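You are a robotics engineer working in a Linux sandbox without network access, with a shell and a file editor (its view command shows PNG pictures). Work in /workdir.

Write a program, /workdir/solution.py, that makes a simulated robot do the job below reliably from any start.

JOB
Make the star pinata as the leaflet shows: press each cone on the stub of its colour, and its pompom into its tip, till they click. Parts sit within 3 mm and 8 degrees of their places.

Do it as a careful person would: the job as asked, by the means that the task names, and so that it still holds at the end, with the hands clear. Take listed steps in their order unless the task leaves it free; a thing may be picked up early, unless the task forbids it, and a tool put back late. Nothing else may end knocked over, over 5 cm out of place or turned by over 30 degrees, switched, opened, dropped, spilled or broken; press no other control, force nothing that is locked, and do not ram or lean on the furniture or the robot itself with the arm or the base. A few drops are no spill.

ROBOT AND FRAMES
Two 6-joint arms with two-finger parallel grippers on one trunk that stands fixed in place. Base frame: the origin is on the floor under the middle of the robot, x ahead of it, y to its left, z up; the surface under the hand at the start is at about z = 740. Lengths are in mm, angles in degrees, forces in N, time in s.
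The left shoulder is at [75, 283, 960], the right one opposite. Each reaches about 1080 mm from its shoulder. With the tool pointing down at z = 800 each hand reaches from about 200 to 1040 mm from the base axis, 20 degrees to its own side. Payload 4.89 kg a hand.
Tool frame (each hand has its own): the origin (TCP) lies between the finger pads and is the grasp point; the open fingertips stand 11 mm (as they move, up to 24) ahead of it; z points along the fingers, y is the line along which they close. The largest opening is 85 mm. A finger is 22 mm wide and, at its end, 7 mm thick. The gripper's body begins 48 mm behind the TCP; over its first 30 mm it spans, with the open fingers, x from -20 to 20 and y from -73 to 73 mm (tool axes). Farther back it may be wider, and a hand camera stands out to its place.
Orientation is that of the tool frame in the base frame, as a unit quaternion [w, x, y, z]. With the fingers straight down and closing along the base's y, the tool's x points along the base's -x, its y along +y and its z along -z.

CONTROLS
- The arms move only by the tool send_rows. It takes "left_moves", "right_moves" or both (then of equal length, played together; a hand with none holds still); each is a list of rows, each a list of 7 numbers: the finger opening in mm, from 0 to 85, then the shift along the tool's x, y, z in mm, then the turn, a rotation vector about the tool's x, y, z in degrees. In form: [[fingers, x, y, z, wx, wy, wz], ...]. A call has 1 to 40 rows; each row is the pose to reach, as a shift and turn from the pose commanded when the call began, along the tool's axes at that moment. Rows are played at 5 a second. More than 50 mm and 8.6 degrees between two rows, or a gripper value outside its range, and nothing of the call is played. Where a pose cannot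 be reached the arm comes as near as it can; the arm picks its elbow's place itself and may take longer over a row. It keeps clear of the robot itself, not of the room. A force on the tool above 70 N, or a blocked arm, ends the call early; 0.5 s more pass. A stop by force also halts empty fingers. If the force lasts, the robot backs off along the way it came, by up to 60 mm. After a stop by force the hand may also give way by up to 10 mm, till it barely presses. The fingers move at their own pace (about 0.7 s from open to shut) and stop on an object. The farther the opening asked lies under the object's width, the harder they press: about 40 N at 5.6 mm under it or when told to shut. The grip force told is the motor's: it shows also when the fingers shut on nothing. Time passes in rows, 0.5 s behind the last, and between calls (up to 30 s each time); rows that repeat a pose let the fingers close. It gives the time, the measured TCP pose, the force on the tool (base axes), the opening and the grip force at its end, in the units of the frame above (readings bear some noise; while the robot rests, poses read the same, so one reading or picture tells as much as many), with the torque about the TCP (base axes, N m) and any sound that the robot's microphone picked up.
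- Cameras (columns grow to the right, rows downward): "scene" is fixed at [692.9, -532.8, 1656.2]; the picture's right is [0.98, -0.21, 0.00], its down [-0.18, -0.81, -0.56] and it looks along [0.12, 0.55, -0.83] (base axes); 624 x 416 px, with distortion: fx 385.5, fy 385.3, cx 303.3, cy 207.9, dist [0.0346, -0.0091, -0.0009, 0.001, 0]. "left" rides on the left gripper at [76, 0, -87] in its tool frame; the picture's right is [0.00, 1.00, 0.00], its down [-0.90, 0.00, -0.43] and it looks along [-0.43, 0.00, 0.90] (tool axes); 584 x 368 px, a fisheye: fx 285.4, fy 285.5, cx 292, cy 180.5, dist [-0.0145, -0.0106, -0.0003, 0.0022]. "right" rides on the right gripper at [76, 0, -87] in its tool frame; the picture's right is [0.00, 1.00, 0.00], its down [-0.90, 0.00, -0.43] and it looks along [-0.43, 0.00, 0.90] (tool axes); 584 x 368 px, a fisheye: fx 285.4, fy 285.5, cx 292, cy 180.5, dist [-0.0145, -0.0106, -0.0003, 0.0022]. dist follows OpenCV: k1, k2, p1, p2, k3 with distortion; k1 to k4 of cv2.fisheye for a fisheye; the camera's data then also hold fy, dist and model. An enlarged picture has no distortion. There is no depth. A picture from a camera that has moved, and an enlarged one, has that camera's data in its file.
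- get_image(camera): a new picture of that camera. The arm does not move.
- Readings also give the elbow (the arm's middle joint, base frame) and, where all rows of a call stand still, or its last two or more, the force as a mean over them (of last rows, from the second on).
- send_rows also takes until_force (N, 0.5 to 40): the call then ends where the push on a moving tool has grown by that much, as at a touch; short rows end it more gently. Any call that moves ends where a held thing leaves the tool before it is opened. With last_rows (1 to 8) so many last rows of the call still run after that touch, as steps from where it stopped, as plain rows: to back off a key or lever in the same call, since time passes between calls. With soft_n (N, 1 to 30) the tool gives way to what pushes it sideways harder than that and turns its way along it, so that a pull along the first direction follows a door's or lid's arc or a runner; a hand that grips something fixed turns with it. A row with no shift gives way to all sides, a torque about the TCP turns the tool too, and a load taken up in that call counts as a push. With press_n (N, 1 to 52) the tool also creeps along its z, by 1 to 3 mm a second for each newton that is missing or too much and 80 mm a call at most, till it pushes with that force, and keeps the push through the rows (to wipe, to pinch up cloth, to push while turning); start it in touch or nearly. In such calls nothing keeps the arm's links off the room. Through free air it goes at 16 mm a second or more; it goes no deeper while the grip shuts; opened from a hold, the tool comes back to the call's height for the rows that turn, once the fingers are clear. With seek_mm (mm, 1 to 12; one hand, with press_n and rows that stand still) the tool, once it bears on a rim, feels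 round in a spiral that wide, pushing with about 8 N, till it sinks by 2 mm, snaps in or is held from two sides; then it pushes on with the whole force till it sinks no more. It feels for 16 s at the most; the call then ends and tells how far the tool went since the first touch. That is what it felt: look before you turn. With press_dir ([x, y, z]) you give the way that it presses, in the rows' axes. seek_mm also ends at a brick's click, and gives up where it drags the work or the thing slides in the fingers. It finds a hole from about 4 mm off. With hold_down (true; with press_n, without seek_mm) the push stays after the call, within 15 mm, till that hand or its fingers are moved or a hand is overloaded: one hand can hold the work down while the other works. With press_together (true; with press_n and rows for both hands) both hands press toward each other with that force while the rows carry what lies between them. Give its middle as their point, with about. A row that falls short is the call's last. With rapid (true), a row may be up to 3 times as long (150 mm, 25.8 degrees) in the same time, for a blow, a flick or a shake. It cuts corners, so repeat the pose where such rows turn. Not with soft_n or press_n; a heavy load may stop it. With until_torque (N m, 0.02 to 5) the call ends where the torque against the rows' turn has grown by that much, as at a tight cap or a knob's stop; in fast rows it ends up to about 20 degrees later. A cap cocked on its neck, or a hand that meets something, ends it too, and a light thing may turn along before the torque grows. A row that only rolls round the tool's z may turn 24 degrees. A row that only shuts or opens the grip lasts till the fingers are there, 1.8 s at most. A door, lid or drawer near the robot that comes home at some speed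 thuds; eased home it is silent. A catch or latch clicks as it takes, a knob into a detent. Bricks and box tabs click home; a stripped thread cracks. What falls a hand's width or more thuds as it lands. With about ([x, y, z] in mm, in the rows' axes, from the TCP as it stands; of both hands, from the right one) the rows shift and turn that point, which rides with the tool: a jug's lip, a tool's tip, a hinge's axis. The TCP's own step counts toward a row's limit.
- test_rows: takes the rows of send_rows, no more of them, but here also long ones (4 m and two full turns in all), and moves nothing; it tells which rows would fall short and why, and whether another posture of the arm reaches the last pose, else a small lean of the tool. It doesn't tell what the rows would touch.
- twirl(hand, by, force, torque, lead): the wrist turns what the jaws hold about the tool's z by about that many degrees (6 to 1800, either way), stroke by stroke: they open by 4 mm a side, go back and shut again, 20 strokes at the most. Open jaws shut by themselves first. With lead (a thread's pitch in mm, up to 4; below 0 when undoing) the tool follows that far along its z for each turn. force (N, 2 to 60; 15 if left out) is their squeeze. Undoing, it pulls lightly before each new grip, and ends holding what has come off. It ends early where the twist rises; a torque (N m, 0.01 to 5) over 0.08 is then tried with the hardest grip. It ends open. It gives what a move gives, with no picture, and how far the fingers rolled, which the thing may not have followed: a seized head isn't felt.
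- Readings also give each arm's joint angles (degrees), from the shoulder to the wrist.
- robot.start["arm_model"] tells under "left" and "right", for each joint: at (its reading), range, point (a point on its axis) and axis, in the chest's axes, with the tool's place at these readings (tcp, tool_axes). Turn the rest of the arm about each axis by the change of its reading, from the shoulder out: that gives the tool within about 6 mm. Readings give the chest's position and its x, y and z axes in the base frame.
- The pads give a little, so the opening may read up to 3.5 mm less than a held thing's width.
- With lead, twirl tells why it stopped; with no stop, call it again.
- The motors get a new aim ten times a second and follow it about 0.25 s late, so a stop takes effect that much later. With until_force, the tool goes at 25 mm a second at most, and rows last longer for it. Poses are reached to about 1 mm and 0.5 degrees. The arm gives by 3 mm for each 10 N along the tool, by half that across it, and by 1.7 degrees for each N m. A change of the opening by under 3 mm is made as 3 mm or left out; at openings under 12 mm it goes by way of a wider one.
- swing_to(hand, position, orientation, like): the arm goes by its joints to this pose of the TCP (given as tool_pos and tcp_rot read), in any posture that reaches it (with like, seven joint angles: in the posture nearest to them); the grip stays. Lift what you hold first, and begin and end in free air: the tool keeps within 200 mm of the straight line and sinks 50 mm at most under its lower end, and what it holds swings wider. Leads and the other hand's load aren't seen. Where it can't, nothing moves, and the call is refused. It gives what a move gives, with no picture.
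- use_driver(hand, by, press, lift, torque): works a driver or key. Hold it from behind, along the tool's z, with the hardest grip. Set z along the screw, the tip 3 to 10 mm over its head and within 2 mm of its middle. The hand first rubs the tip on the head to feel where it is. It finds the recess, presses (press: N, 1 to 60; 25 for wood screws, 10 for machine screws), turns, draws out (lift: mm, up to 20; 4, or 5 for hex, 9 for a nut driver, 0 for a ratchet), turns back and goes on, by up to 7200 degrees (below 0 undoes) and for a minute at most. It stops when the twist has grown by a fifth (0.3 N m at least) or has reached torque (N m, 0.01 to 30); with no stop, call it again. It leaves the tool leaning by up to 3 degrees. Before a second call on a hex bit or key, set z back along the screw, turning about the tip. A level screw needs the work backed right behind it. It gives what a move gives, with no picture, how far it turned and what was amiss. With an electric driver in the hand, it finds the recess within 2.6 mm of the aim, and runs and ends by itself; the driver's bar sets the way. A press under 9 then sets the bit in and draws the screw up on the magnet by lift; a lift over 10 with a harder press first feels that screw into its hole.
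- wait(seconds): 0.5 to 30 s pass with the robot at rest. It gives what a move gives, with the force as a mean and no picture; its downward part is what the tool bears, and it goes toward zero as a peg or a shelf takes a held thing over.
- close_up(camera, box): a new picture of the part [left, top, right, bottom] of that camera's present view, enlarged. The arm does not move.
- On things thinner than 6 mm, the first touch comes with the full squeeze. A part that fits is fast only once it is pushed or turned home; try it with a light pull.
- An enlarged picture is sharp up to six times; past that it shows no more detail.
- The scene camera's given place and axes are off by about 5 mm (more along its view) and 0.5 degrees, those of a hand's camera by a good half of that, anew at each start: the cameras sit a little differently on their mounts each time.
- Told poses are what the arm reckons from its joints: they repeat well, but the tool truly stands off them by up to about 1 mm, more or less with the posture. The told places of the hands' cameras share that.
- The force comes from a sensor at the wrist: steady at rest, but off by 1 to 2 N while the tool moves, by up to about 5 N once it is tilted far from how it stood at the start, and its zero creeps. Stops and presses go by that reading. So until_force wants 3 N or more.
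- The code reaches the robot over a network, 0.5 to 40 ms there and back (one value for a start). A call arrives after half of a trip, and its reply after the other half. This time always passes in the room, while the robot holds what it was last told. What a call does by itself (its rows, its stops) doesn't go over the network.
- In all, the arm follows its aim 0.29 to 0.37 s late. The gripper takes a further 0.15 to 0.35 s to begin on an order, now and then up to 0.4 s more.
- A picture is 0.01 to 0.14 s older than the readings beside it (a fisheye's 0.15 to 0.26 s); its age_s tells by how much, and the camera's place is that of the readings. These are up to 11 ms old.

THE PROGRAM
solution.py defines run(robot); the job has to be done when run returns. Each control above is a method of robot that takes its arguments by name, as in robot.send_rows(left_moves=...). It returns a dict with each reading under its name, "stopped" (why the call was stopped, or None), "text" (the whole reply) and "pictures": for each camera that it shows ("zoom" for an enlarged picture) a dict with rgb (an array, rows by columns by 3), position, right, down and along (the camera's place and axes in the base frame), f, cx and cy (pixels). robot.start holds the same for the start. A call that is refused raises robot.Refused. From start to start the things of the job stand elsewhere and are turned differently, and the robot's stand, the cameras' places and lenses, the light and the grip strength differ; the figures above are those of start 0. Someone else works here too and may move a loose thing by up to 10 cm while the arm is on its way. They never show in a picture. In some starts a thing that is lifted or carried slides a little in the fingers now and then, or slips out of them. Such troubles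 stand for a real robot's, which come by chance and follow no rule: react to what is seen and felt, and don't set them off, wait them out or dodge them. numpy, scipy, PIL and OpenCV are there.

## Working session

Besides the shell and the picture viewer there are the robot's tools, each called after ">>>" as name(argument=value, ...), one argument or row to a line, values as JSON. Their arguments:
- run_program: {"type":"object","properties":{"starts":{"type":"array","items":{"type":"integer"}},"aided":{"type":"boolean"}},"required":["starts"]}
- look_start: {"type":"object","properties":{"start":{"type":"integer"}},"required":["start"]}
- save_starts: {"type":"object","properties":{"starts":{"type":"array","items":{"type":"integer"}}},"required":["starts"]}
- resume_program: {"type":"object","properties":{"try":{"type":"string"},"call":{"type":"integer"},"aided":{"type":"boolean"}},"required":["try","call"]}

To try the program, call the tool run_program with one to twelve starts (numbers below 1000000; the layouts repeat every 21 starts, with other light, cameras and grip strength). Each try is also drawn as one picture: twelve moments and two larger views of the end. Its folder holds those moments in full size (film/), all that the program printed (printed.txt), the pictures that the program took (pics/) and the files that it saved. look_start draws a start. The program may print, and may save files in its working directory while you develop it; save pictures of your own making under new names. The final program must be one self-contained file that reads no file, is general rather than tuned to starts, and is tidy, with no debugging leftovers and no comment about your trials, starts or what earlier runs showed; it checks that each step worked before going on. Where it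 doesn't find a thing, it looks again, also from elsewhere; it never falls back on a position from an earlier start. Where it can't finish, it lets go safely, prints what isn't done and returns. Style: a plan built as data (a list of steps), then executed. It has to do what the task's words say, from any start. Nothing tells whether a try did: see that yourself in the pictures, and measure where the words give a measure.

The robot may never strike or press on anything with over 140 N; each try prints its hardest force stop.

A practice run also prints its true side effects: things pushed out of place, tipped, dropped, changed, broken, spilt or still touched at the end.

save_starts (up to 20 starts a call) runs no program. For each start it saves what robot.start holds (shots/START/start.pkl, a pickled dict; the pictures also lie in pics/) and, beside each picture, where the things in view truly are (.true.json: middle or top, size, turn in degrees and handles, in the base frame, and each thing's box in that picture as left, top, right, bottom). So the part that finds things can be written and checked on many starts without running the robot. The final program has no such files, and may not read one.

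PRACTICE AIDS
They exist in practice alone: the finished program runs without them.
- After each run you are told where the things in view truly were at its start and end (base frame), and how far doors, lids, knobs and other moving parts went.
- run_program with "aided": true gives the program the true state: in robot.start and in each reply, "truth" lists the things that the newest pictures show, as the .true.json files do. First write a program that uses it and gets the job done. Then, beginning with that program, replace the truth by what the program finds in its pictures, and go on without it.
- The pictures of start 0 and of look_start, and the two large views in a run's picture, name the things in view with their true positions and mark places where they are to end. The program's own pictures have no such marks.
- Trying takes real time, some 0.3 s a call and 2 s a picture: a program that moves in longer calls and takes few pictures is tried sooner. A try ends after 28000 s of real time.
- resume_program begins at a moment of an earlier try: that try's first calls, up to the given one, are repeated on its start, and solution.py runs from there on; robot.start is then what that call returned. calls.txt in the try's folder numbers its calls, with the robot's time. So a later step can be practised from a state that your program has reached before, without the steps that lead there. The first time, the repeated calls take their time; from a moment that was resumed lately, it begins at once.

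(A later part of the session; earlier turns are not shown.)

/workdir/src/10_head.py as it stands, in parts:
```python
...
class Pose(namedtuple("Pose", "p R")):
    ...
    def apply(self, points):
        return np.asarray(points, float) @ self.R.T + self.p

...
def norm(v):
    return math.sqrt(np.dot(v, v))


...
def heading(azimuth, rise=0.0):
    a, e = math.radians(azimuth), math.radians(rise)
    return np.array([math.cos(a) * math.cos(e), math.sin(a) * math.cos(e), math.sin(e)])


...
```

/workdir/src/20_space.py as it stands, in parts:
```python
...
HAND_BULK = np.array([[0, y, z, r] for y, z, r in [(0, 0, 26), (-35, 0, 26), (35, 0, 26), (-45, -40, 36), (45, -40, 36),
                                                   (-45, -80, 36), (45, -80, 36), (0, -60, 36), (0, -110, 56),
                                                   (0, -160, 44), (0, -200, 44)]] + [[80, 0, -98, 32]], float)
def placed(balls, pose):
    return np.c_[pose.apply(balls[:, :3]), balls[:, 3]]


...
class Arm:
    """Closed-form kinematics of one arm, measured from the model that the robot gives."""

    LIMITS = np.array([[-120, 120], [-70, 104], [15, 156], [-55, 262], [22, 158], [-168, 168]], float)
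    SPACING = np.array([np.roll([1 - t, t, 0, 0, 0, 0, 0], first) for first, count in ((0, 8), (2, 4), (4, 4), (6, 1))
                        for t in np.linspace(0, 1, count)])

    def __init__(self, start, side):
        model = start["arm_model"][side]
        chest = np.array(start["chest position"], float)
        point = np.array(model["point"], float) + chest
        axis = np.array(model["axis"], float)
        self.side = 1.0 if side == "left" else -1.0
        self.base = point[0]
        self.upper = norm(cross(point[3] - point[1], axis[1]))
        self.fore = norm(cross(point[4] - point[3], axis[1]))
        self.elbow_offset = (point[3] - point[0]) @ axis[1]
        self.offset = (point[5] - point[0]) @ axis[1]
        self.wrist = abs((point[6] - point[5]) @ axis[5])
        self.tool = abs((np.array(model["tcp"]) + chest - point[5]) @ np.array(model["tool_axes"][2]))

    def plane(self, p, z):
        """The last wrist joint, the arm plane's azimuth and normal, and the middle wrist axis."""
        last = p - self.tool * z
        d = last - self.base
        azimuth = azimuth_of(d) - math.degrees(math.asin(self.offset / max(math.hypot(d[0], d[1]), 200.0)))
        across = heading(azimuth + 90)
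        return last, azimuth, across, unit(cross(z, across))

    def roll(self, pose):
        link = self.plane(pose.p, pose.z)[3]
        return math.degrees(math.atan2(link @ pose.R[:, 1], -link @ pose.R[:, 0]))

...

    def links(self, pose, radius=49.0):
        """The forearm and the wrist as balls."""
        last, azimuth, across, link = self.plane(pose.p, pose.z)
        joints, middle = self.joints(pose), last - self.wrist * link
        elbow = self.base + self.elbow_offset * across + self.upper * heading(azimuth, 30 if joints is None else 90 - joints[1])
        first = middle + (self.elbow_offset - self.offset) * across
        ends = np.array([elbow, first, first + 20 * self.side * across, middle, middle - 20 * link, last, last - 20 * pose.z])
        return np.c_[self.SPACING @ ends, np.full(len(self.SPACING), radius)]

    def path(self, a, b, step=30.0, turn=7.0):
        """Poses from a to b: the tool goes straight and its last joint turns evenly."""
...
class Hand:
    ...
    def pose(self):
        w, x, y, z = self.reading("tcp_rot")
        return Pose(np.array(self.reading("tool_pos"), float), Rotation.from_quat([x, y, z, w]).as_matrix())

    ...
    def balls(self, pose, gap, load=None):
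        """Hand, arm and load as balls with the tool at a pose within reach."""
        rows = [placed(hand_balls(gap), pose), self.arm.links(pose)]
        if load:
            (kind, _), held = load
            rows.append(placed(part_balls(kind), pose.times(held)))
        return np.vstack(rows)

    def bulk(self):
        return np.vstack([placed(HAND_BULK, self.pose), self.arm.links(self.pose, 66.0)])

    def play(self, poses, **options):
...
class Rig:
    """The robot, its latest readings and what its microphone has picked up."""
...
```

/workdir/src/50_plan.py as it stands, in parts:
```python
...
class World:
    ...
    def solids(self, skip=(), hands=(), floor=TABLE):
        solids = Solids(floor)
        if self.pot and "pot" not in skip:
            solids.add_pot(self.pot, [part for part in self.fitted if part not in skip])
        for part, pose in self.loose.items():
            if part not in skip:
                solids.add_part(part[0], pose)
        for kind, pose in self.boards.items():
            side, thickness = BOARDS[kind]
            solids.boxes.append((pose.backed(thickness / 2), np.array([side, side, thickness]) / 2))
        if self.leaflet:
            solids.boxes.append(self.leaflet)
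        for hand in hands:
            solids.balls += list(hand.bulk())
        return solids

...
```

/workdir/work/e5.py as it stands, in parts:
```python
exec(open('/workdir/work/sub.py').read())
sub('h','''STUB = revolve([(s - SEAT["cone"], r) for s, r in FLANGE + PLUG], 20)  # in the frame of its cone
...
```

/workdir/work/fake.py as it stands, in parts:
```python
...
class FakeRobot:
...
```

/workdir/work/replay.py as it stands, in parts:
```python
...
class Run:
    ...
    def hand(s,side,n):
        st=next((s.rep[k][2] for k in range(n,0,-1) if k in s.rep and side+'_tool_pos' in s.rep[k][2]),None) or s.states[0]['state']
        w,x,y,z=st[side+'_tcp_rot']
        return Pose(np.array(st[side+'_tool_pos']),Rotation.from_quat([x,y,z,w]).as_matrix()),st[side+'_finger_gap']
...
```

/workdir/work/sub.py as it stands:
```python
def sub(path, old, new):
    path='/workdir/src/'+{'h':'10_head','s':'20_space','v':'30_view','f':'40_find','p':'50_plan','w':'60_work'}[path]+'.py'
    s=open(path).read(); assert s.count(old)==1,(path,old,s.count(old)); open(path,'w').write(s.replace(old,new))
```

```bash
cd /workdir && cat work/dev_tail.py work/replay.py work/t22.py build.sh work/sub.py work/f.sh
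```

```text
# ================================================================== development wrapper (not part of the program)
import base64, pickle, time, traceback, zlib
np.set_printoptions(precision=1, suppress=True, linewidth=200)
DEV = dict(n=0, depth=0, replies=[], notes=[], truth={}, maker=None)
RESUME = None
STEPS = None


def plain(x):
    if isinstance(x, Pose): return ("__pose", x.p, x.R)
    if isinstance(x, dict): return {k: plain(v) for k, v in x.items()}
    if isinstance(x, (list, tuple)): return type(x)(plain(v) for v in x) if type(x) in (list, tuple) else [plain(v) for v in x]
    return x


def unplain(x):
    if isinstance(x, tuple) and len(x) == 3 and isinstance(x[0], str) and x[0] == "__pose": return Pose(x[1], x[2])
    if isinstance(x, dict): return {k: unplain(v) for k, v in x.items()}
    if type(x) in (list, tuple): return type(x)(unplain(v) for v in x)
    return x


def snapshot(m):
    return plain(dict(world=dict(vars(m.world)), holder=m.holder and m.holder.side, clicks=m.rig.clicks,
                      maker={k: v for k, v in vars(m).items() if k not in ("rig", "world", "hands", "overview", "holder")},
                      state={k: v for k, v in m.rig.state.items() if k not in ("pictures", "truth", "text")},
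                      hands={h.side: dict({k: v for k, v in vars(h).items() if k not in ("rig", "arm", "lens")},
                                          lens=dict(h.lens, rgb=h.lens["rgb"].shape)) for h in m.hands}))


def restore(robot, snap):
    snap = unplain(snap)
    for side, h in snap["hands"].items():
        h["lens"]["rgb"] = np.zeros(h["lens"]["rgb"], np.uint8)

    class Proxy:
        start = dict(snap["state"], pictures={s: h["lens"] for s, h in snap["hands"].items()})
        def __getattr__(self, name): return getattr(robot, name)
    m = Maker(Proxy())
    vars(m.world).update(snap["world"]); vars(m).update(snap["maker"]); m.rig.clicks = snap["clicks"]
    for side, h in snap["hands"].items(): vars(m.rig.hands[side]).update(h)
    m.holder = snap["holder"] and m.rig.hands[snap["holder"]]
    return m


def log(*a): print("  " * DEV["depth"] + " ".join(str(x) for x in a))


def brief(x):
    if isinstance(x, Grasp): return f"Grasp(cost {x.cost:.1f} {brief(x.tool)} open {x.opening:.0f} direct {x.direct})"
    if isinstance(x, Pose): return f"<{x.p} z az {azimuth_of(x.z):.1f} tilt {angle(x.z, UP):.1f} x az {azimuth_of(x.R[:, 0]):.1f}>"
    if isinstance(x, Hand): return x.side
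    if isinstance(x, View): return f"view{getattr(x, 'n', '')}"
    if isinstance(x, (list, tuple)): return "(" + ", ".join(brief(v) for v in x[:4]) + (", ..." if len(x) > 4 else "") + ")"
    if isinstance(x, (float, np.floating)): return f"{x:.2f}"
    return str(x)


_call = Rig.call
def call(self, name, **a):
    r = _call(self, name, **a)
    DEV["n"] += 1
    DEV["replies"].append((DEV["n"], name, a, {k: ({c: {q: w for q, w in p.items() if q != "rgb"} for c, p in v.items()} if k == "pictures" else v) for k, v in r.items()}))
    for t in r.get("truth", []): DEV["truth"][t["name"]] = (DEV["n"], t)
    if name == "send_rows":
      for side in [q for q in ("left", "right") if q + "_moves" in a]:
        rows = a[side + "_moves"]
        opts = {k: v for k, v in a.items() if not k.endswith("_moves") and k != "press_dir"}
        notes = [l for l in r["text"].splitlines() if not l.startswith(("clock", "left_", "right_", "chest", "left joints", "right joints"))]
        log(f"#{DEV['n']} t{r['clock']:.0f} {side[0].upper()} {len(rows)} rows {opts or ''} -> {np.array(r[side + '_tool_pos'])} F{np.array(r[side + '_force'])} gap {r[side + '_finger_gap']}/{r[side + '_gripper_force']:.0f} of {rows[-1][0]:.1f}", *[n[:150] for n in notes])
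    else:
        log(f"#{DEV['n']} {name} {a.get('camera', '')}")
    return r
Rig.call = call

_init = View.__init__
def init(self, *a):
    _init(self, *a); self.n = DEV["n"]
View.__init__ = init


def truth_of(name):
    n, t = DEV["truth"].get(name, (None, None))
    return "" if t is None else f"[truth #{n} {np.array(t['centre'])} tilt {t['tilt']} yaw {t['yaw']}]"


def traced(f, after=None, quiet=False):
    def g(*a, **k):
        if not quiet: log(f.__name__, *[brief(x) for x in a if not isinstance(x, Maker)]); DEV["depth"] += 1
        t = time.process_time()
        try: r = f(*a, **k)
        finally: DEV["depth"] -= not quiet
        if after: log("=", f.__name__, after(r, *a), f"({time.process_time() - t:.1f}s)")
        return r
    g.__name__ = f.__name__
    return g


def pot_line(r, m, *a):
    return f"{m.world.pot.p} yaw {wrap(azimuth_of(m.world.pot.R[:, 0]) - 120):.1f} " + truth_of("papered pinata pot")


def part_line(part, pose):
    return f"{part[1]} {part[0]} mid {pose.p + pose.z * (45.9 if part[0] == 'cone' else -7)} az {azimuth_of(pose.z):.0f} tilt {angle(pose.z, UP):.0f} " + truth_of(f"{part[1]} {part[0]}")


for _n in ("survey", "station", "present", "fetch", "take", "put_down", "free", "set_on", "press", "check", "watch", "watch_anew", "hold", "recover", "inspect"):
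    setattr(Maker, _n, traced(getattr(Maker, _n)))
Maker.calibrate = traced(Maker.calibrate, lambda r, m: f"{m.world.height:.1f} " + " ".join(str(h.mount_error * [1, 1, 1, 10, 10, 10]) for h in m.hands))
Maker.notice = traced(Maker.notice, lambda r, m: "no pot" if not r else pot_line(r, m) + "".join("\n        " + part_line(*i) for i in m.world.loose.items())
                      + "".join(f"\n        {k} board {brief(b)} " + truth_of(k + " board") for k, b in m.world.boards.items())
                      + f"\n        leaflet {m.world.leaflet and brief(m.world.leaflet[0])}", True)
Maker.locate_pot = traced(Maker.locate_pot, pot_line, True)
Maker.locate = traced(Maker.locate, lambda r, m, part, views: f"{len(r)}/{len(views)} views " + part_line(part, m.world.loose[part])
                      + " like " + brief([likeness([v], rough_pieces(*part), m.world.loose[part]) for v in views]), True)
_measure = Maker.measure
def measure(m, hand):
    part, pose = hand.load[0], hand.pose.times(hand.load[1]); t = time.process_time()
    DEV["notes"].append(("measure", DEV["n"] + 1, plain(dict(load=hand.load, pot=m.world.pot, fitted=list(m.world.fitted)))))
    ok = _measure(m, hand); r = hand.pose.times(hand.load[1])
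    log("= measure", "unseen" if not ok else f"seat {m.world.seat(part).inverse().apply(r.p)} lean {angle(r.z, m.world.seat(part).z):.1f}"
        + (f" peg {m.world.seat(part).inverse().apply(r.p - PEG_END * r.z)}" if part[0] == "pompom" else "")
        + f" moved {r.p - pose.p} {angle(r.z, pose.z):.1f} | " + part_line(part, r) + " | pot " + pot_line(r, m), f"({time.process_time() - t:.1f}s)")
    return ok
Maker.measure = measure
Maker.way_left = traced(Maker.way_left, lambda r, m, hand: f"{r:.1f} pot " + pot_line(r, m), True)
_call2 = Rig.call
def call2(self, name, **a):
    m = DEV["maker"]
    if m and name == "send_rows":
        DEV["notes"].append(("world", DEV["n"] + 1, plain(dict(pot=m.world.pot, fitted=list(m.world.fitted), loose=dict(m.world.loose),
                             loads={h.side: h.load for h in m.hands}))))
    return _call2(self, name, **a)
Rig.call = call2
pot_likeness = traced(pot_likeness, lambda r, *a: brief(r), True)
choose_grasp = traced(choose_grasp, lambda r, w, part, pose, *a: brief(r) + ("" if r is None else " load " + brief(load_pose(r.tool, pose))), True)
_route = find_route
def find_route(*a):
    t = time.process_time(); r = _route(*a); t = time.process_time() - t
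    if r is None or t > 1: log("= find_route", r and len(r), f"({t:.1f}s)")
    return r

_carry_out = carry_out
def carry_out(maker, step):
    index = PLAN.index(step)
    print(f"==== step {index} {step} after call {DEV['n']} wall {time.strftime('%H:%M:%S')}")
    if not DEV.get("offline"):
        pickle.dump(dict(snapshot(maker), n=DEV["n"], index=index), open(f"state_{index:02d}.pkl", "wb"))
    return _carry_out(maker, step)


_run = run
def run(robot):
    global Maker
    first = 0
    if RESUME:
        snap = pickle.loads(zlib.decompress(base64.b64decode(RESUME)))
        maker, first, DEV["n"] = restore(robot, snap), snap["index"], snap["n"]
    else:
        maker = Maker(robot)
        for t in robot.start.get("truth", []): DEV["truth"][t["name"]] = (0, t)
    DEV["maker"] = maker
    try:
        if "experiment" in globals():
            maker.rig.state.update({k: v for k, v in robot.start.items() if k != "pictures"})
            return experiment(maker)
        steps = PLAN[first:] if STEPS is None else [PLAN[i] for i in STEPS]
        left = list(itertools.dropwhile(lambda step: carry_out(maker, step), steps))
        if not DEV.get("offline"):
            index = PLAN.index(steps[-1]) + 1
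            pickle.dump(dict(snapshot(maker), n=DEV["n"], index=index), open(f"state_{index:02d}.pkl", "wb"))
        if STEPS is None: maker.clear_hands()
        print("LEFT", left)
    except Exception:
        print(traceback.format_exc())
    finally:
        if not DEV.get("offline"): pickle.dump(DEV["replies"], open("replies.pkl", "wb")); pickle.dump(DEV["notes"], open("notes.pkl", "wb"))


_fit_joint = fit_joint
def fit_joint(views, part, pose, pot, fitted):
    r = _fit_joint(views, part, pose, pot, fitted)
    if len(views) == 1: log("= fit_joint", brief(misfit(r[0], r[1].times(stub_pose(part[1], SEAT[part[0]])))), "pot moved", r[1].p - pot.p)
    log("  like", brief([likeness([v], part_pieces(*part), r[0]) for v in views]), "taker",
        brief([likeness([v], [Piece(stub_pose(part[1], SEAT["cone"]).apply(TAKER[part[0]]), part[1])], r[1]) for v in views]))
    return r
exec(open('/workdir/work/lib.py').read())
import os
def unplain(x):
    if isinstance(x, tuple) and len(x) == 3 and isinstance(x[0], str) and x[0] == "__pose": return Pose(x[1], x[2])
    if isinstance(x, dict): return {k: unplain(v) for k, v in x.items()}
    if type(x) in (list, tuple): return type(x)(unplain(v) for v in x)
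    return x
class Run:
    def __init__(s,name):
        s.dir=f'/workdir/runs/{name}'
        s.rep={n:(nm,a,r) for n,nm,a,r in pickle.load(open(s.dir+'/replies.pkl','rb'))}
        s.pic=dict(zip([n for n in sorted(s.rep) if s.rep[n][0]=='close_up'][::-1],sorted(glob.glob(s.dir+'/pics/*_zoom.png'),key=lambda f:int(os.path.basename(f).split('_')[0]))[::-1]))
        s.states=[unplain(pickle.load(open(f,'rb'))) for f in sorted(glob.glob(s.dir+'/state_*.pkl'))]
        s.err={k:h['mount_error'] for k,h in s.states[-1]['hands'].items()}
        s.notes=unplain(pickle.load(open(s.dir+'/notes.pkl','rb'))) if os.path.exists(s.dir+'/notes.pkl') else []
    def hand(s,side,n):
        st=next((s.rep[k][2] for k in range(n,0,-1) if k in s.rep and side+'_tool_pos' in s.rep[k][2]),None) or s.states[0]['state']
        w,x,y,z=st[side+'_tcp_rot']
        return Pose(np.array(st[side+'_tool_pos']),Rotation.from_quat([x,y,z,w]).as_matrix()),st[side+'_finger_gap']
    def view(s,n,target=None):
        nm,a,r=s.rep[n]; side=a['camera']
        v=View(dict(r['pictures']['zoom'],rgb=cv2.imread(s.pic[n])[...,::-1]),side,s.err[side]); v.n=n
        for q in ('left','right'):
            pose,gap=s.hand(q,n); v.hide(pose,finger_boxes(gap)+BODY_BOXES[:1 if q==side else 4])
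        return v
    def truth(s,n,name):
        for k in range(n,0,-1):
            for t in (s.rep[k][2].get('truth',[]) if k in s.rep else []):
                if t['name']==name: return t
    def state(s,n): return [x for x in s.states if x['n']<n][-1]
def show_edges(v,pieces,reach=1.2):
    im=draw(v,[p.points for p in pieces if not p.seam])
    for i in range(len(pieces)):
        h=v.edges(pieces,i,reach)
        if h:
            for e in h[4]: cv2.circle(im,tuple(np.round(e).astype(int)),2,(0,0,255),-1)
    return im

def offline(R,n):
    """A Maker with the state of the step that holds call n and the hands as at call n."""
    snap=copy.deepcopy(R.state(n)); state=dict(snap['state'])
    for k in sorted(R.rep):
        if snap['n']<k<=n: state.update({q:v for q,v in R.rep[k][2].items() if q not in('pictures','truth','text')})
    for h in snap['hands'].values(): h['lens']['rgb']=np.zeros(h['lens']['rgb'],np.uint8)
    class P:
        start=dict(snap['state'],pictures={s:h['lens'] for s,h in snap['hands'].items()}); Refused=RuntimeError
    m=Maker(P()); vars(m.world).update(snap['world']); vars(m).update(snap['maker'])
    for side,h in snap['hands'].items(): vars(m.rig.hands[side]).update(h)
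    m.rig.state.update(state)
    t=R.truth(n,'papered pinata pot')
    if t: m.world.pot=pot_pose(t['centre'][0],t['centre'][1],t['yaw']+120,m.world.height)
    return m
exec(open('/workdir/work/replay.py').read())
import re
np.set_printoptions(precision=0,suppress=True,linewidth=200)
def parts(arm,pose):
    last, azimuth, across, link = arm.plane(pose.p, pose.z)
    joints, middle = arm.joints(pose), last - arm.wrist * link
    elbow = arm.base + arm.elbow_offset * across + arm.upper * heading(azimuth, 90 - joints[1])
    first = middle + (arm.elbow_offset - arm.offset) * across
    return dict(up=(arm.base-138*arm.side*across,arm.base-138*arm.side*across+arm.upper * heading(azimuth, 90 - joints[1])),el=(elbow,elbow-131*arm.side*across),fore=(elbow,first),w1=(first,middle),w2=(middle,last),tool=(last,pose.p-100*pose.z),cam=(pose.apply([80,0,-98]),)*2,fing=(pose.apply([0,-45,-60]),pose.apply([0,45,-60])),tip=(pose.p,pose.p-60*pose.z))
def seg(a,b):
    A=np.linspace(*a,25);B=np.linspace(*b,25); d=np.linalg.norm(A[:,None]-B,axis=2); i,j=np.unravel_index(d.argmin(),d.shape); return d.min(),i/24,j/24
for name in sorted(glob.glob('runs/0[23]*')):
    name=os.path.basename(name)
    if not os.path.exists(f'runs/{name}/replies.pkl'): continue
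    R=Run(name) if glob.glob(f'runs/{name}/state_*') else None
    if not R: continue
    st=R.states[0]['state']
    if 'arm_model' not in st: continue
    arms={s:Arm(st,s) for s in ('left','right')}
    for n,(nm,a,r) in R.rep.items():
        if 'would meet' in r['text']:
            P={s:parts(arms[s],R.hand(s,n)[0]) for s in arms}
            ds=sorted((seg(P['left'][k],P['right'][q]),k,q) for k in P['left'] for q in P['right'])
            print(name,n,[(k,q,round(d[0]),float(round(d[1],1)),float(round(d[2],1))) for d,k,q in ds[:3]], re.search('meet.*?degrees',r['text'])[0][5:])
print(arms['left'].__dict__)
#!/bin/bash
# build.sh            -> final solution.py
# build.sh dev [state.pkl|-] [steps python list] [attempts] -> with logging / resume
cd /workdir; cat src/*.py > solution.py
if [ "$1" = dev ]; then
  cat work/dev_tail.py >> solution.py
  if [ -n "$2" ] && [ "$2" != - ]; then python -c "
import sys,base64,zlib,pickle
b=open('$2','rb').read(); print('RESUME = %r'%base64.b64encode(zlib.compress(b))); print('resume at call',pickle.loads(b)['n'],file=sys.stderr)" >> solution.py; fi
  [ -n "$3" ] && [ "$3" != - ] && echo "STEPS = $3" >> solution.py
  [ -n "$4" ] && echo "ATTEMPTS = $4" >> solution.py
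fi
python -m pyflakes solution.py 2>/dev/null; python -c "compile(open('/workdir/solution.py').read(),'s','exec')"; wc -l solution.py
def sub(path, old, new):
    path='/workdir/src/'+{'h':'10_head','s':'20_space','v':'30_view','f':'40_find','p':'50_plan','w':'60_work'}[path]+'.py'
    s=open(path).read(); assert s.count(old)==1,(path,old,s.count(old)); open(path,'w').write(s.replace(old,new))
#!/bin/bash
# f.sh run start from to : lines of a log
sed -n "$3,$4p" runs/$1_start$2/printed.txt | grep -v "close_up\|pot_likeness\|^        [a-z]* [a-z]* \(mid\|<\)\|^        leaflet" | sed 's/; the commanded pose.*//; s/stopped in row \([0-9]*\) ([a-z]* hand): the force on the tool changed by as much as was asked/TOUCH \1/' | cut -c1-${W:-250}
```

```bash
cd /workdir && cp -r src src_031 && python work/t22.py 2>&1 | cut -c1-260 | tail -40; ls work; cat work/lib.py; cat work/t10.py
```

```text
029_start0 328 [('w2', 'up', 130, 0.3, 0.8), ('w1', 'up', 132, 1.0, 0.8), ('tool', 'up', 146, 0.0, 0.8)] the other arm; short by 18.0 mm and 4.0 degrees
031_start1 341 [('tip', 'w2', 147, 0.0, 0.0), ('tip', 'w1', 147, 0.0, 1.0), ('tool', 'el', 159, 0.0, 1.0)] the other arm; short by 7.0 mm and 0.0 degrees
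031_start1 359 [('tool', 'el', 164, 0.0, 1.0), ('w2', 'el', 164, 1.0, 1.0), ('tool', 'up', 164, 0.0, 1.0)] the other arm; short by 3.0 mm and 0.0 degrees
031_start1 377 [('tip', 'w2', 86, 0.0, 0.0), ('tip', 'w1', 86, 0.0, 1.0), ('fing', 'w2', 112, 0.5, 0.0)] the other arm; short by 3.0 mm and 0.0 degrees
031_start1 394 [('tip', 'w2', 89, 0.0, 0.0), ('tip', 'w1', 89, 0.0, 1.0), ('fing', 'w2', 114, 0.5, 0.0)] the other arm; short by 7.0 mm and 0.0 degrees
031_start3 341 [('tool', 'up', 161, 0.0, 1.0), ('w2', 'up', 161, 1.0, 1.0), ('tool', 'el', 161, 0.0, 1.0)] the other arm; short by 20.0 mm and 1.0 degrees
031_start3 353 [('tool', 'up', 161, 0.0, 1.0), ('w2', 'up', 161, 1.0, 1.0), ('tool', 'el', 161, 0.0, 1.0)] the other arm; short by 23.0 mm and 1.0 degrees
031_start3 365 [('tool', 'up', 162, 0.0, 1.0), ('w2', 'up', 162, 1.0, 1.0), ('tool', 'el', 162, 0.0, 1.0)] the other arm; short by 21.0 mm and 1.0 degrees
031_start3 377 [('tool', 'up', 158, 0.0, 1.0), ('w2', 'up', 158, 1.0, 1.0), ('tool', 'el', 158, 0.0, 1.0)] the other arm; short by 18.0 mm and 1.0 degrees
031_start5 401 [('tool', 'up', 158, 0.0, 0.8), ('w2', 'up', 158, 1.0, 0.8), ('tool', 'el', 175, 0.0, 1.0)] the other arm; short by 4.0 mm and 0.0 degrees
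031_start5 415 [('tool', 'up', 162, 0.0, 0.8), ('w2', 'up', 162, 1.0, 0.8), ('tool', 'el', 178, 0.0, 1.0)] the other arm; short by 5.0 mm and 5.0 degrees
031_start5 417 [('tool', 'up', 162, 0.0, 0.8), ('w2', 'up', 162, 1.0, 0.8), ('tool', 'el', 177, 0.0, 1.0)] the other arm; short by 3.0 mm and 4.0 degrees
031_start5 418 [('tool', 'up', 162, 0.0, 0.8), ('w2', 'up', 162, 1.0, 0.8), ('tool', 'el', 177, 0.0, 1.0)] the other arm; short by 5.0 mm and 1.0 degrees
031_start5 432 [('tool', 'up', 159, 0.0, 0.8), ('w2', 'up', 159, 1.0, 0.8), ('tool', 'el', 176, 0.0, 1.0)] the other arm; short by 4.0 mm and 5.0 degrees
031_start5 434 [('tool', 'up', 159, 0.0, 0.8), ('w2', 'up', 159, 1.0, 0.8), ('tool', 'el', 176, 0.0, 1.0)] the other arm; short by 4.0 mm and 5.0 degrees
031_start5 435 [('tool', 'up', 159, 0.0, 0.8), ('w2', 'up', 159, 1.0, 0.8), ('tool', 'el', 176, 0.0, 1.0)] the other arm; short by 4.0 mm and 0.0 degrees
031_start5 449 [('tool', 'up', 161, 0.0, 0.8), ('w2', 'up', 161, 1.0, 0.8), ('tool', 'el', 178, 0.0, 1.0)] the other arm; short by 3.0 mm and 4.0 degrees
031_start5 451 [('tool', 'up', 159, 0.0, 0.8), ('w2', 'up', 159, 1.0, 0.8), ('tool', 'el', 176, 0.0, 1.0)] the other arm; short by 4.0 mm and 4.0 degrees
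031_start5 452 [('tool', 'up', 159, 0.0, 0.8), ('w2', 'up', 159, 1.0, 0.8), ('tool', 'el', 176, 0.0, 1.0)] the other arm; short by 5.0 mm and 1.0 degrees
031_start7 112 [('el', 'w2', 128, 1.0, 0.7), ('up', 'w2', 128, 1.0, 0.7), ('el', 'tool', 132, 1.0, 0.0)] the other arm; short by 19.0 mm and 0.0 degrees
031_start7 200 [('el', 'w2', 125, 1.0, 0.6), ('up', 'w2', 125, 1.0, 0.6), ('fing', 'tip', 129, 0.0, 0.0)] the other arm; short by 20.0 mm and 0.0 degrees
031_start7 231 [('el', 'w2', 126, 1.0, 0.7), ('up', 'w2', 126, 1.0, 0.7), ('el', 'tool', 130, 1.0, 0.0)] the other arm; short by 20.0 mm and 0.0 degrees
031_start7 262 [('el', 'w2', 126, 1.0, 0.7), ('up', 'w2', 126, 1.0, 0.7), ('el', 'tool', 130, 1.0, 0.0)] the other arm; short by 22.0 mm and 0.0 degrees
031_start7 293 [('el', 'w2', 129, 1.0, 0.7), ('up', 'w2', 129, 1.0, 0.7), ('fing', 'tip', 133, 0.0, 0.0)] the other arm; short by 16.0 mm and 0.0 degrees
031_start8 172 [('el', 'w2', 118, 1.0, 0.7), ('up', 'w2', 118, 1.0, 0.7), ('el', 'tool', 121, 1.0, 0.0)] the other arm; short by 12.0 mm and 0.0 degrees
031_start9 322 [('tip', 'fing', 136, 0.0, 0.0), ('w2', 'up', 140, 0.6, 0.8), ('fing', 'w2', 143, 1.0, 0.0)] the other arm; short by 18.0 mm and 0.0 degrees
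031_start9 323 [('tip', 'fing', 136, 0.0, 0.0), ('w2', 'up', 141, 0.6, 0.8), ('fing', 'w2', 142, 1.0, 0.0)] the other arm; short by 9.0 mm and 1.0 degrees
031_start9 324 [('tip', 'fing', 136, 0.0, 0.0), ('w2', 'up', 140, 0.6, 0.8), ('fing', 'w2', 142, 1.0, 0.0)] the other arm; short by 12.0 mm and 1.0 degrees
031_start9 325 [('tip', 'fing', 136, 0.0, 0.0), ('w2', 'up', 140, 0.6, 0.8), ('fing', 'w2', 142, 1.0, 0.0)] the other arm; short by 12.0 mm and 1.0 degrees
031_start9 326 [('tip', 'fing', 136, 0.0, 0.0), ('w2', 'up', 140, 0.6, 0.8), ('fing', 'w2', 142, 1.0, 0.0)] the other arm; short by 12.0 mm and 1.0 degrees
031_start9 327 [('tip', 'fing', 136, 0.0, 0.0), ('w2', 'up', 140, 0.6, 0.8), ('fing', 'w2', 142, 1.0, 0.0)] the other arm; short by 12.0 mm and 1.0 degrees
{'side': 1.0, 'base': array([ 60., 420., 960.]), 'upper': 425.0260229911619, 'fore': 391.97604564714226, 'elbow_offset': np.float64(-7.001380000000021), 'offset': np.float64(-134.00457999999995), 'wrist': np.float64(100.01798999999997), 'tool': np.float64(242.
base.py
cal0.pkl
col.py
d
dev_collect.py
dev_tail.py
dump.py
e1.py
e2.py
e3.py
e4.py
e5.py
exp_grip.py
exp_slip.py
f.sh
fake.py
fitpot.py
grid.py
kin.py
lib.py
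log.sh
m_left_0.png
m_left_1.png
m_left_2.png
m_right_0.png
m_right_1.png
m_right_2.png
m_scene_0.png
m_scene_1.png
m_scene_2.png
mont.py
p0.txt
p1.txt
potx.npy
replay.py
slips.py
src_v1
src_v2
sub.py
sum.py
t.png
t1.py
t10.py
t11.py
t12.py
t13.py
t14.py
t15.py
t16.py
t17.py
t18.py
t19.py
t2.png
t2.py
t20.py
t21.py
t22.py
t23.py
t3.py
t4.py
t5.py
t6.py
t7.py
t8.py
t9.py
testkin.py
tile.py
truth.txt
v.py
vis0.py
import pickle,sys,time,glob
_src=''.join(open(f).read() for f in sorted(glob.glob('/workdir/src/*.py')))
exec(compile(_src,'solution','exec'))
D=pickle.load(open('/workdir/runs/011_start0/data.pkl','rb'))
ERR={'left':np.zeros(6),'right':np.zeros(6)}
def mk(s):
    v=View(s['pic'],s['side'],ERR[s['side']])
    for side,(pose,gap) in s['poses'].items():
        v.hide(Pose(*pose),finger_boxes(gap)+BODY_BOXES[:1 if side==s['side'] else 4])
    return v
def draw(v,bodies,col=(255,255,255)):
    im=(v.rgb[...,::-1]*255).astype(np.uint8).copy()
    im[v.hidden>0]//=2
    for pts in bodies:
        h=cv2.convexHull(np.clip(v.project(pts),-1e4,1e4).astype(np.float32))
        cv2.polylines(im,[np.round(h*8).astype(np.int32)],True,col,1,cv2.LINE_AA,3)
    return im
def sheet(ims,cols,name='/workdir/work/t.png',size=None):
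    if size: ims=[cv2.resize(i,(size,size),interpolation=cv2.INTER_AREA) for i in ims]
    ims=list(ims)
    while len(ims)%cols: ims.append(np.zeros_like(ims[0]))
    cv2.imwrite(name,np.vstack([np.hstack(ims[i:i+cols]) for i in range(0,len(ims),cols)]))
np.set_printoptions(precision=2,suppress=True,linewidth=170)
import json
def truth(s):
    T={}
    for c in ['scene','left','right']:
        for t in json.load(open(f'/workdir/shots/{s}/pics/000_{c}.true.json'))['things']: T[t['name']]=t
    return T
def start_views(s):
    st=pickle.load(open(f'/workdir/shots/{s}/start.pkl','rb')); out=[]
    for side in ('left','right'):
        p=st['pictures'][side]; f=330.; W,H=1100,700; c=(W/2,H/2-60)
        K=np.array([[p['f'],0,p['cx']],[0,p['fy'],p['cy']],[0,0,1]])
        # a virtual camera that looks 15 degrees further ahead
        Rv=spin([-14,0,0]); cam=camera_pose(p); 
        m1,m2=cv2.fisheye.initUndistortRectifyMap(K,np.array(p['dist'],float),Rv.T,np.array([[f,0,c[0]],[0,f,c[1]],[0,0,1]]),(W,H),cv2.CV_32FC1)
        R=cam.R@Rv
        v=View(dict(rgb=cv2.remap(p['rgb'],m1,m2,cv2.INTER_CUBIC),position=p['position'],right=R[:,0],down=R[:,1],along=R[:,2],f=f,cx=c[0],cy=c[1]),side,np.zeros(6))
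        v.hidden[cv2.remap(np.ones(p['rgb'].shape[:2],np.uint8),m1,m2,cv2.INTER_NEAREST)==0]=1
        w,x,y,z=st[side+'_tcp_rot']
        v.hide(Pose(np.array(st[side+'_tool_pos']),Rotation.from_quat([x,y,z,w]).as_matrix()),finger_boxes(85)+BODY_BOXES[:1])
        out.append(v)
    return out
exec(open('/workdir/work/fake.py').read())
for n in map(int,sys.argv[1:]):
    rig=Rig(FakeRobot(n)); W=true_world(n); H=rig.hands
    for h in H.values(): put(h,rest_pose(h),60)
    print('== start',n,W.pot.p[:2],'leaflet',W.leaflet is not None)
    for step in PLAN:
        t0=time.time()
        if step[0]=='station':
            spot=choose_station(W,step[1],H.values()); print('  station',spot)
            W.pot=Pose(spot,W.pot.R)
        if step[0]!='fit': continue
        part=step[1:]; pose=W.loose[part]
        w=H['left'] if pose.p[1]>W.pot.p[1] else H['right']; h=rig.other(w); side=w.arm.side
        put(w,rest_pose(w),57)
        if part[1]!=TOP: W.pot=pot_pose(*W.pot.p[:2],side*SERVING+60*RING.index(part[1]))
        put(h,next(viewpoints(h,W.joint(part),watching_wishes(part,side),W.solids(hands=[w]),rolls=(0,45,-45))),80)
        g=choose_grasp(W,part,pose,w,h)
        msg=''
        if g:
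            L=load_pose(g.tool,pose); 
            msg='cost %.1f %s lean %.0f flip %+.1f tilt %.0f open %.0f'%(g.cost,'direct' if g.direct else 'SHIFT',angle(-L.z,UP),L.z[0],angle(g.tool.z,-UP),g.opening)
            r=find_route(w,g.tool.backed(APPROACH),g.opening,W.solids(hands=[h])); msg+=' route %s'%(len(r) if r else None)
            put(w,g.tool.shifted(LIFT*UP),g.width); w.load=(part,L); del W.loose[part]
            if g.direct:
                c,tool=setting_pose(W,part,L,w,h,g.width-2); seat=W.seat(part)
                r=find_route(w,tool.shifted(seat.z*(OVERLAP[part[0]]+14)),g.width,W.solids(hands=[h]))
                msg+=' set %.1f turn %.0f route %s'%(c,azimuth_of(seat.R.T@tool.times(L).R[:,0]),len(r) if r else None)
                put(w,tool)
                if part[1]!=TOP:
                    b=backing_pose(W,part,h,w)
                    if b is None: msg+=' NOBACK'
                    else:
                        r=find_route(h,b.backed(8),0,W.solids(hands=[w])); msg+=' back route %s'%(len(r) if r else None)+' j %s'%h.arm.joints(b).round()
            else:
                tool=next(landing_poses(W,w,w),None); msg+=' landing %s'%(None if tool is None else (tool.times(L).p,round(angle(tool.times(L).z,UP))),)
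            w.load=None
        else: del W.loose[part]; msg='NO GRASP'
        print('  ',part[0][:3],part[1][:3],pose.p.round(),round(angle(pose.z,UP)),msg,'%.1fs'%(time.time()-t0))
        W.fitted.append(part)
```

```bash
cd /workdir && cat work/fake.py; cat > work/t24.py <<'E'
exec(open('/workdir/work/replay.py').read())
import re
np.set_printoptions(precision=0,suppress=True,linewidth=200)
def parts(arm,pose):
    last, azimuth, across, link = arm.plane(pose.p, pose.z)
    joints, middle = arm.joints(pose), last - arm.wrist * link
    if joints is None: return None
    elbow = arm.base + arm.elbow_offset * across + arm.upper * heading(azimuth, 90 - joints[1])
    first = middle + (arm.elbow_offset - arm.offset) * across
    return dict(up=(arm.base-138*arm.side*across,arm.base-138*arm.side*across+arm.upper * heading(azimuth, 90 - joints[1])),el=(elbow,elbow-131*arm.side*across),fore=(elbow,first),w1=(first,middle),w2=(middle,last),tool=(last,pose.p-100*pose.z),cam=(pose.apply([80,0,-98]),)*2,fing=(pose.apply([0,-45,-60]),pose.apply([0,45,-60])),tip=(pose.p,pose.p-60*pose.z))
def seg(a,b):
    A=np.linspace(*a,15);B=np.linspace(*b,15); d=np.linalg.norm(A[:,None]-B,axis=2); i,j=np.unravel_index(d.argmin(),d.shape); return d.min(),i/14,j/14
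best={}
for name in sorted(glob.glob('runs/03*')):
    name=os.path.basename(name)
    if not os.path.exists(f'runs/{name}/replies.pkl'): continue
    R=Run(name)
    st=R.states[0]['state']
    if 'arm_model' not in st: continue
    arms={s:Arm(st,s) for s in ('left','right')}
    for n,(nm,a,r) in R.rep.items():
        if nm=='send_rows' and 'would meet' not in r['text']:
            P={s:parts(arms[s],R.hand(s,n)[0]) for s in arms}
            if None in P.values(): continue
            for k in P['left']:
                for q in P['right']:
                    d=seg(P['left'][k],P['right'][q]); key=tuple(sorted((k,q)))
                    best.setdefault(key,[]).append((round(d[0]),name[4:],n))
for k,v in sorted(best.items()):
    v.sort()
    if v[0][0]<210: print(k,v[:4])
for s in arms: print(arms[s].__dict__)
E
python work/t24.py | cut -c1-330
```

```text
exec(open('/workdir/work/lib.py').read())
class FakeRobot:
    Refused=RuntimeError
    def __init__(s,n): s.start=pickle.load(open(f'/workdir/shots/{n}/start.pkl','rb'))
def put(hand,pose,gap=None):
    x,y,z,w=Rotation.from_matrix(pose.R).as_quat()
    hand.rig.state[hand.side+'_tool_pos']=pose.p; hand.rig.state[hand.side+'_tcp_rot']=[w,x,y,z]
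    if gap is not None: hand.rig.state[hand.side+'_finger_gap']=gap
def true_world(n,seed=0):
    import os
    T=truth(n); W=World(); rng=np.random.default_rng(seed*100+n)
    t=T['papered pinata pot']; W.pot=pot_pose(*t['centre'][:2],t['yaw']+120)
    cache=f'/workdir/work/d/w{n}.pkl'
    if not os.path.exists(cache):
        vs=start_views(n); b={}
        for k in BOARDS:
            near=np.median([T[c+' '+k]['centre'] for c in COLOURS],axis=0); b[k]=tuple(find_board(vs,k,near))
        lf=find_leaflet(vs)
        pickle.dump((b,None if lf is None else (tuple(lf[0]),lf[1]),find_table(vs)),open(cache,'wb'))
    b,lf,W.table=pickle.load(open(cache,'rb'))
    for k in BOARDS:
        t=T.get(k+' board'); W.boards[k]=Pose(np.array([*t['centre'][:2],740+BOARDS[k][1]]),spin([0,0,t['yaw']])) if t else Pose(*b[k])
    W.leaflet=None if lf is None or lf[0][0][0]<1100 else (Pose(*lf[0]),lf[1])
    for c in COLOURS:
        t=T[c+' cone']; a=heading(t['yaw']-90,90-t['tilt']); W.loose['cone',c]=Pose(np.array(t['centre'])-45.9*a,frame(a))
        t=T[c+' pompom']; S=Solids(-1e9); S.boxes=W.solids().boxes[1:2]
        best=None
        for k in range(200):
            a=heading(rng.uniform(0,360),90-t['tilt']); P=Pose(np.array(t['centre'])+7*a,frame(a))
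            if t['tilt']: P.p[2]=753.5
            cl=S.clearance(placed(part_balls('pompom'),P))
            if t['tilt']>80: cl=-abs(S.distance((P.p-a*26)[None])[0]-2)
            if best is None or cl>best[0]: best=(cl,P)
            if cl>-0.3 or t['tilt']==0: break
        W.loose['pompom',c]=best[1]
    return W
('cam', 'cam') [(159, 'start4', 67), (163, 'start1', 72), (171, 'start1', 77), (171, 'start1', 79)]
('cam', 'el') [(203, 'start6', 488), (204, 'start6', 487), (212, 'start6', 486), (212, 'start6', 489)]
('cam', 'fing') [(99, 'start7', 172), (102, 'start7', 173), (104, 'start6', 572), (110, 'start6', 571)]
('cam', 'tip') [(71, 'start6', 572), (79, 'start6', 571), (80, 'start6', 568), (96, 'start6', 450)]
('cam', 'tool') [(141, 'start7', 172), (143, 'start6', 572), (143, 'start7', 173), (151, 'start9', 303)]
('cam', 'up') [(203, 'start6', 488), (204, 'start6', 487), (212, 'start6', 486), (212, 'start6', 489)]
('cam', 'w1') [(157, 'start2', 328), (162, 'start2', 331), (175, 'start2', 329), (175, 'start2', 330)]
('cam', 'w2') [(151, 'start9', 303), (156, 'start2', 328), (162, 'start2', 331), (163, 'start5', 337)]
('el', 'fing') [(203, 'start6', 487), (203, 'start6', 488), (213, 'start6', 486), (214, 'start6', 489)]
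('el', 'tool') [(140, 'start7', 140), (149, 'start11', 578), (151, 'start5', 258), (151, 'start7', 139)]
('el', 'w1') [(136, 'start7', 140), (146, 'start8', 203), (154, 'start12', 220), (155, 'start7', 139)]
('el', 'w2') [(129, 'start7', 140), (142, 'start8', 203), (145, 'start7', 139), (148, 'start7', 136)]
('fing', 'fing') [(117, 'start11', 431), (119, 'start1', 86), (119, 'start1', 89), (119, 'start8', 50)]
('fing', 'fore') [(140, 'start1', 55), (156, 'start8', 203), (161, 'start1', 51), (162, 'start1', 54)]
('fing', 'tip') [(67, 'start12', 147), (68, 'start3', 202), (68, 'start7', 286), (69, 'start12', 50)]
('fing', 'tool') [(103, 'start8', 355), (103, 'start8', 360), (104, 'start2', 328), (105, 'start8', 357)]
('fing', 'up') [(203, 'start6', 487), (203, 'start6', 488), (213, 'start6', 486), (214, 'start6', 489)]
('fing', 'w1') [(90, 'start8', 360), (92, 'start12', 368), (95, 'start12', 365), (99, 'start8', 355)]
('fing', 'w2') [(89, 'start12', 368), (90, 'start8', 360), (92, 'start12', 365), (94, 'start8', 355)]
('fore', 'tip') [(156, 'start8', 203), (164, 'start12', 220), (168, 'start7', 228), (168, 'start7', 259)]
('fore', 'tool') [(121, 'start8', 203), (130, 'start7', 197), (131, 'start12', 220), (131, 'start7', 228)]
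('fore', 'w1') [(206, 'start8', 203), (210, 'start7', 290), (212, 'start7', 109), (212, 'start7', 197)]
('fore', 'w2') [(126, 'start8', 203), (131, 'start7', 197), (132, 'start7', 228), (134, 'start7', 109)]
('tip', 'tip') [(112, 'start11', 531), (112, 'start12', 147), (112, 'start7', 286), (113, 'start12', 150)]
('tip', 'tool') [(93, 'start8', 360), (94, 'start8', 355), (95, 'start8', 357), (95, 'start8', 358)]
('tip', 'w1') [(83, 'start1', 376), (85, 'start1', 374), (85, 'start1', 393), (86, 'start1', 391)]
('tip', 'w2') [(83, 'start1', 376), (85, 'start1', 374), (85, 'start1', 393), (86, 'start1', 391)]
('tool', 'tool') [(116, 'start8', 355), (117, 'start8', 357), (124, 'start8', 360), (125, 'start1', 293)]
('tool', 'up') [(140, 'start7', 140), (149, 'start11', 578), (151, 'start5', 258), (151, 'start7', 139)]
('tool', 'w1') [(115, 'start5', 116), (115, 'start8', 360), (118, 'start5', 114), (120, 'start5', 345)]
('tool', 'w2') [(108, 'start8', 355), (108, 'start8', 360), (110, 'start8', 357), (115, 'start5', 116)]
('up', 'w1') [(136, 'start7', 140), (146, 'start8', 203), (154, 'start12', 220), (155, 'start7', 139)]
('up', 'w2') [(129, 'start7', 140), (142, 'start8', 203), (145, 'start7', 139), (148, 'start7', 136)]
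('w1', 'w2') [(164, 'start5', 384), (175, 'start7', 128), (179, 'start7', 278), (182, 'start6', 765)]
('w2', 'w2') [(164, 'start5', 384), (175, 'start7', 128), (179, 'start7', 278), (182, 'start6', 765)]
{'side': 1.0, 'base': array([ 60., 420., 960.]), 'upper': 425.0260229911619, 'fore': 391.97604564714226, 'elbow_offset': np.float64(-7.001380000000021), 'offset': np.float64(-134.00457999999995), 'wrist': np.float64(100.01798999999997), 'tool': np.float64(242.05321)}
{'side': -1.0, 'base': array([  60., -420.,  960.]), 'upper': 424.97408366825886, 'fore': 391.9657169482016, 'elbow_offset': np.float64(7.018269999999989), 'offset': np.float64(133.95436999999998), 'wrist': np.float64(100.0827), 'tool': np.float64(241.98109999999983)}
```

```bash
cd /workdir && cat > work/edit1.py <<'E'
exec(open('/workdir/work/sub.py').read())
# A: upper arm
sub('s','''    SPACING = np.array([np.roll([1 - t, t, 0, 0, 0, 0, 0], first) for first, count in ((0, 8), (2, 4), (4, 4), (6, 1))
                        for t in np.linspace(0, 1, count)])
''','''    # Balls along the links: shares of the corners that links() lists, and radii.
    SPACING = np.array([np.roll([1 - t, t] + [0] * 7, first) for first, count in ((0, 7), (2, 8), (4, 4), (6, 4), (8, 1))
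                        for t in np.linspace(0, 1, count)])
    RADII = np.array([68.0] * 7 + [49.0] * 17)
''')
sub('s','''        self.elbow_offset = (point[3] - point[0]) @ axis[1]
''','''        self.upper_offset = (point[1] - point[0]) @ axis[1]
        self.elbow_offset = (point[3] - point[0]) @ axis[1]
''')
sub('s','''    def links(self, pose, radius=49.0):
        """The forearm and the wrist as balls."""
        last, azimuth, across, link = self.plane(pose.p, pose.z)
        joints, middle = self.joints(pose), last - self.wrist * link
        elbow = self.base + self.elbow_offset * across + self.upper * heading(azimuth, 30 if joints is None else 90 - joints[1])
        first = middle + (self.elbow_offset - self.offset) * across
        ends = np.array([elbow, first, first + 20 * self.side * across, middle, middle - 20 * link, last, last - 20 * pose.z])
        return np.c_[self.SPACING @ ends, np.full(len(self.SPACING), radius)]
''','''    def links(self, pose, margin=0.0):
        """The upper arm, the forearm and the wrist as balls."""
        last, azimuth, across, link = self.plane(pose.p, pose.z)
        joints, middle = self.joints(pose), last - self.wrist * link
        shoulder, upper = self.base + self.upper_offset * across, self.upper * heading(azimuth, 30 if joints is None else 90 - joints[1])
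        first = middle + (self.elbow_offset - self.offset) * across
        corners = np.array([shoulder + upper / 3, shoulder + upper, self.base + self.elbow_offset * across + upper, first,
                            first + 20 * self.side * across, middle, middle - 20 * link, last, last - 35 * pose.z])
        return np.c_[self.SPACING @ corners, self.RADII + margin]
''')
sub('s','''    def bulk(self):
        return np.vstack([placed(HAND_BULK, self.pose), self.arm.links(self.pose, 66.0)])
''','''    def bulk(self, pose):
        """Hand and arm as the other arm has to reckon with them."""
        return list(placed(HAND_BULK, pose)) + list(self.arm.links(pose, 17.0))
''')
sub('p','solids.balls += list(hand.bulk())','solids.balls += hand.bulk(hand.pose)')
E
python work/edit1.py && python - <<'E'
exec(open('/workdir/work/fake.py').read())
r=FakeRobot(0); rig=Rig(r)
for h in rig.hands.values(): print(h.arm.__dict__); print(np.array(r.start['arm_model'][h.side]['point']))
E
```

```text
{'side': 1.0, 'base': array([ 60.1, 420. , 960.1]), 'upper': 425.01415931678326, 'fore': 392.0961867336901, 'upper_offset': np.float64(-138.01343999999997), 'elbow_offset': np.float64(-7.0255200000000215), 'offset': np.float64(-133.9737), 'wrist': np.float64(99.97907999999997), 'tool': np.float64(241.99679)}
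[[ 60.  420.    0. ]
 [ 74.9 282.8   0. ]
 [ 74.9 282.8   0. ]
 [ 73.5 414.4 424.8]
 [462.9 456.7 407.4]
 [476.6 330.5 407.4]
 [576.  341.2 307.4]]
{'side': -1.0, 'base': array([  60.1, -420. ,  960.1]), 'upper': 424.9902812640356, 'fore': 391.96716037839116, 'upper_offset': np.float64(138.01791), 'elbow_offset': np.float64(6.994199999999989), 'offset': np.float64(134.01305000000002), 'wrist': np.float64(99.99114), 'tool': np.float64(242.11958000000013)}
[[  60.  -420.     0. ]
 [  57.9 -282.     0. ]
 [  57.9 -282.     0. ]
 [ 139.8 -411.8  417.4]
 [ 530.3 -405.9  384.1]
 [ 528.4 -278.9  384.1]
 [ 628.4 -277.5  284.1]]
```

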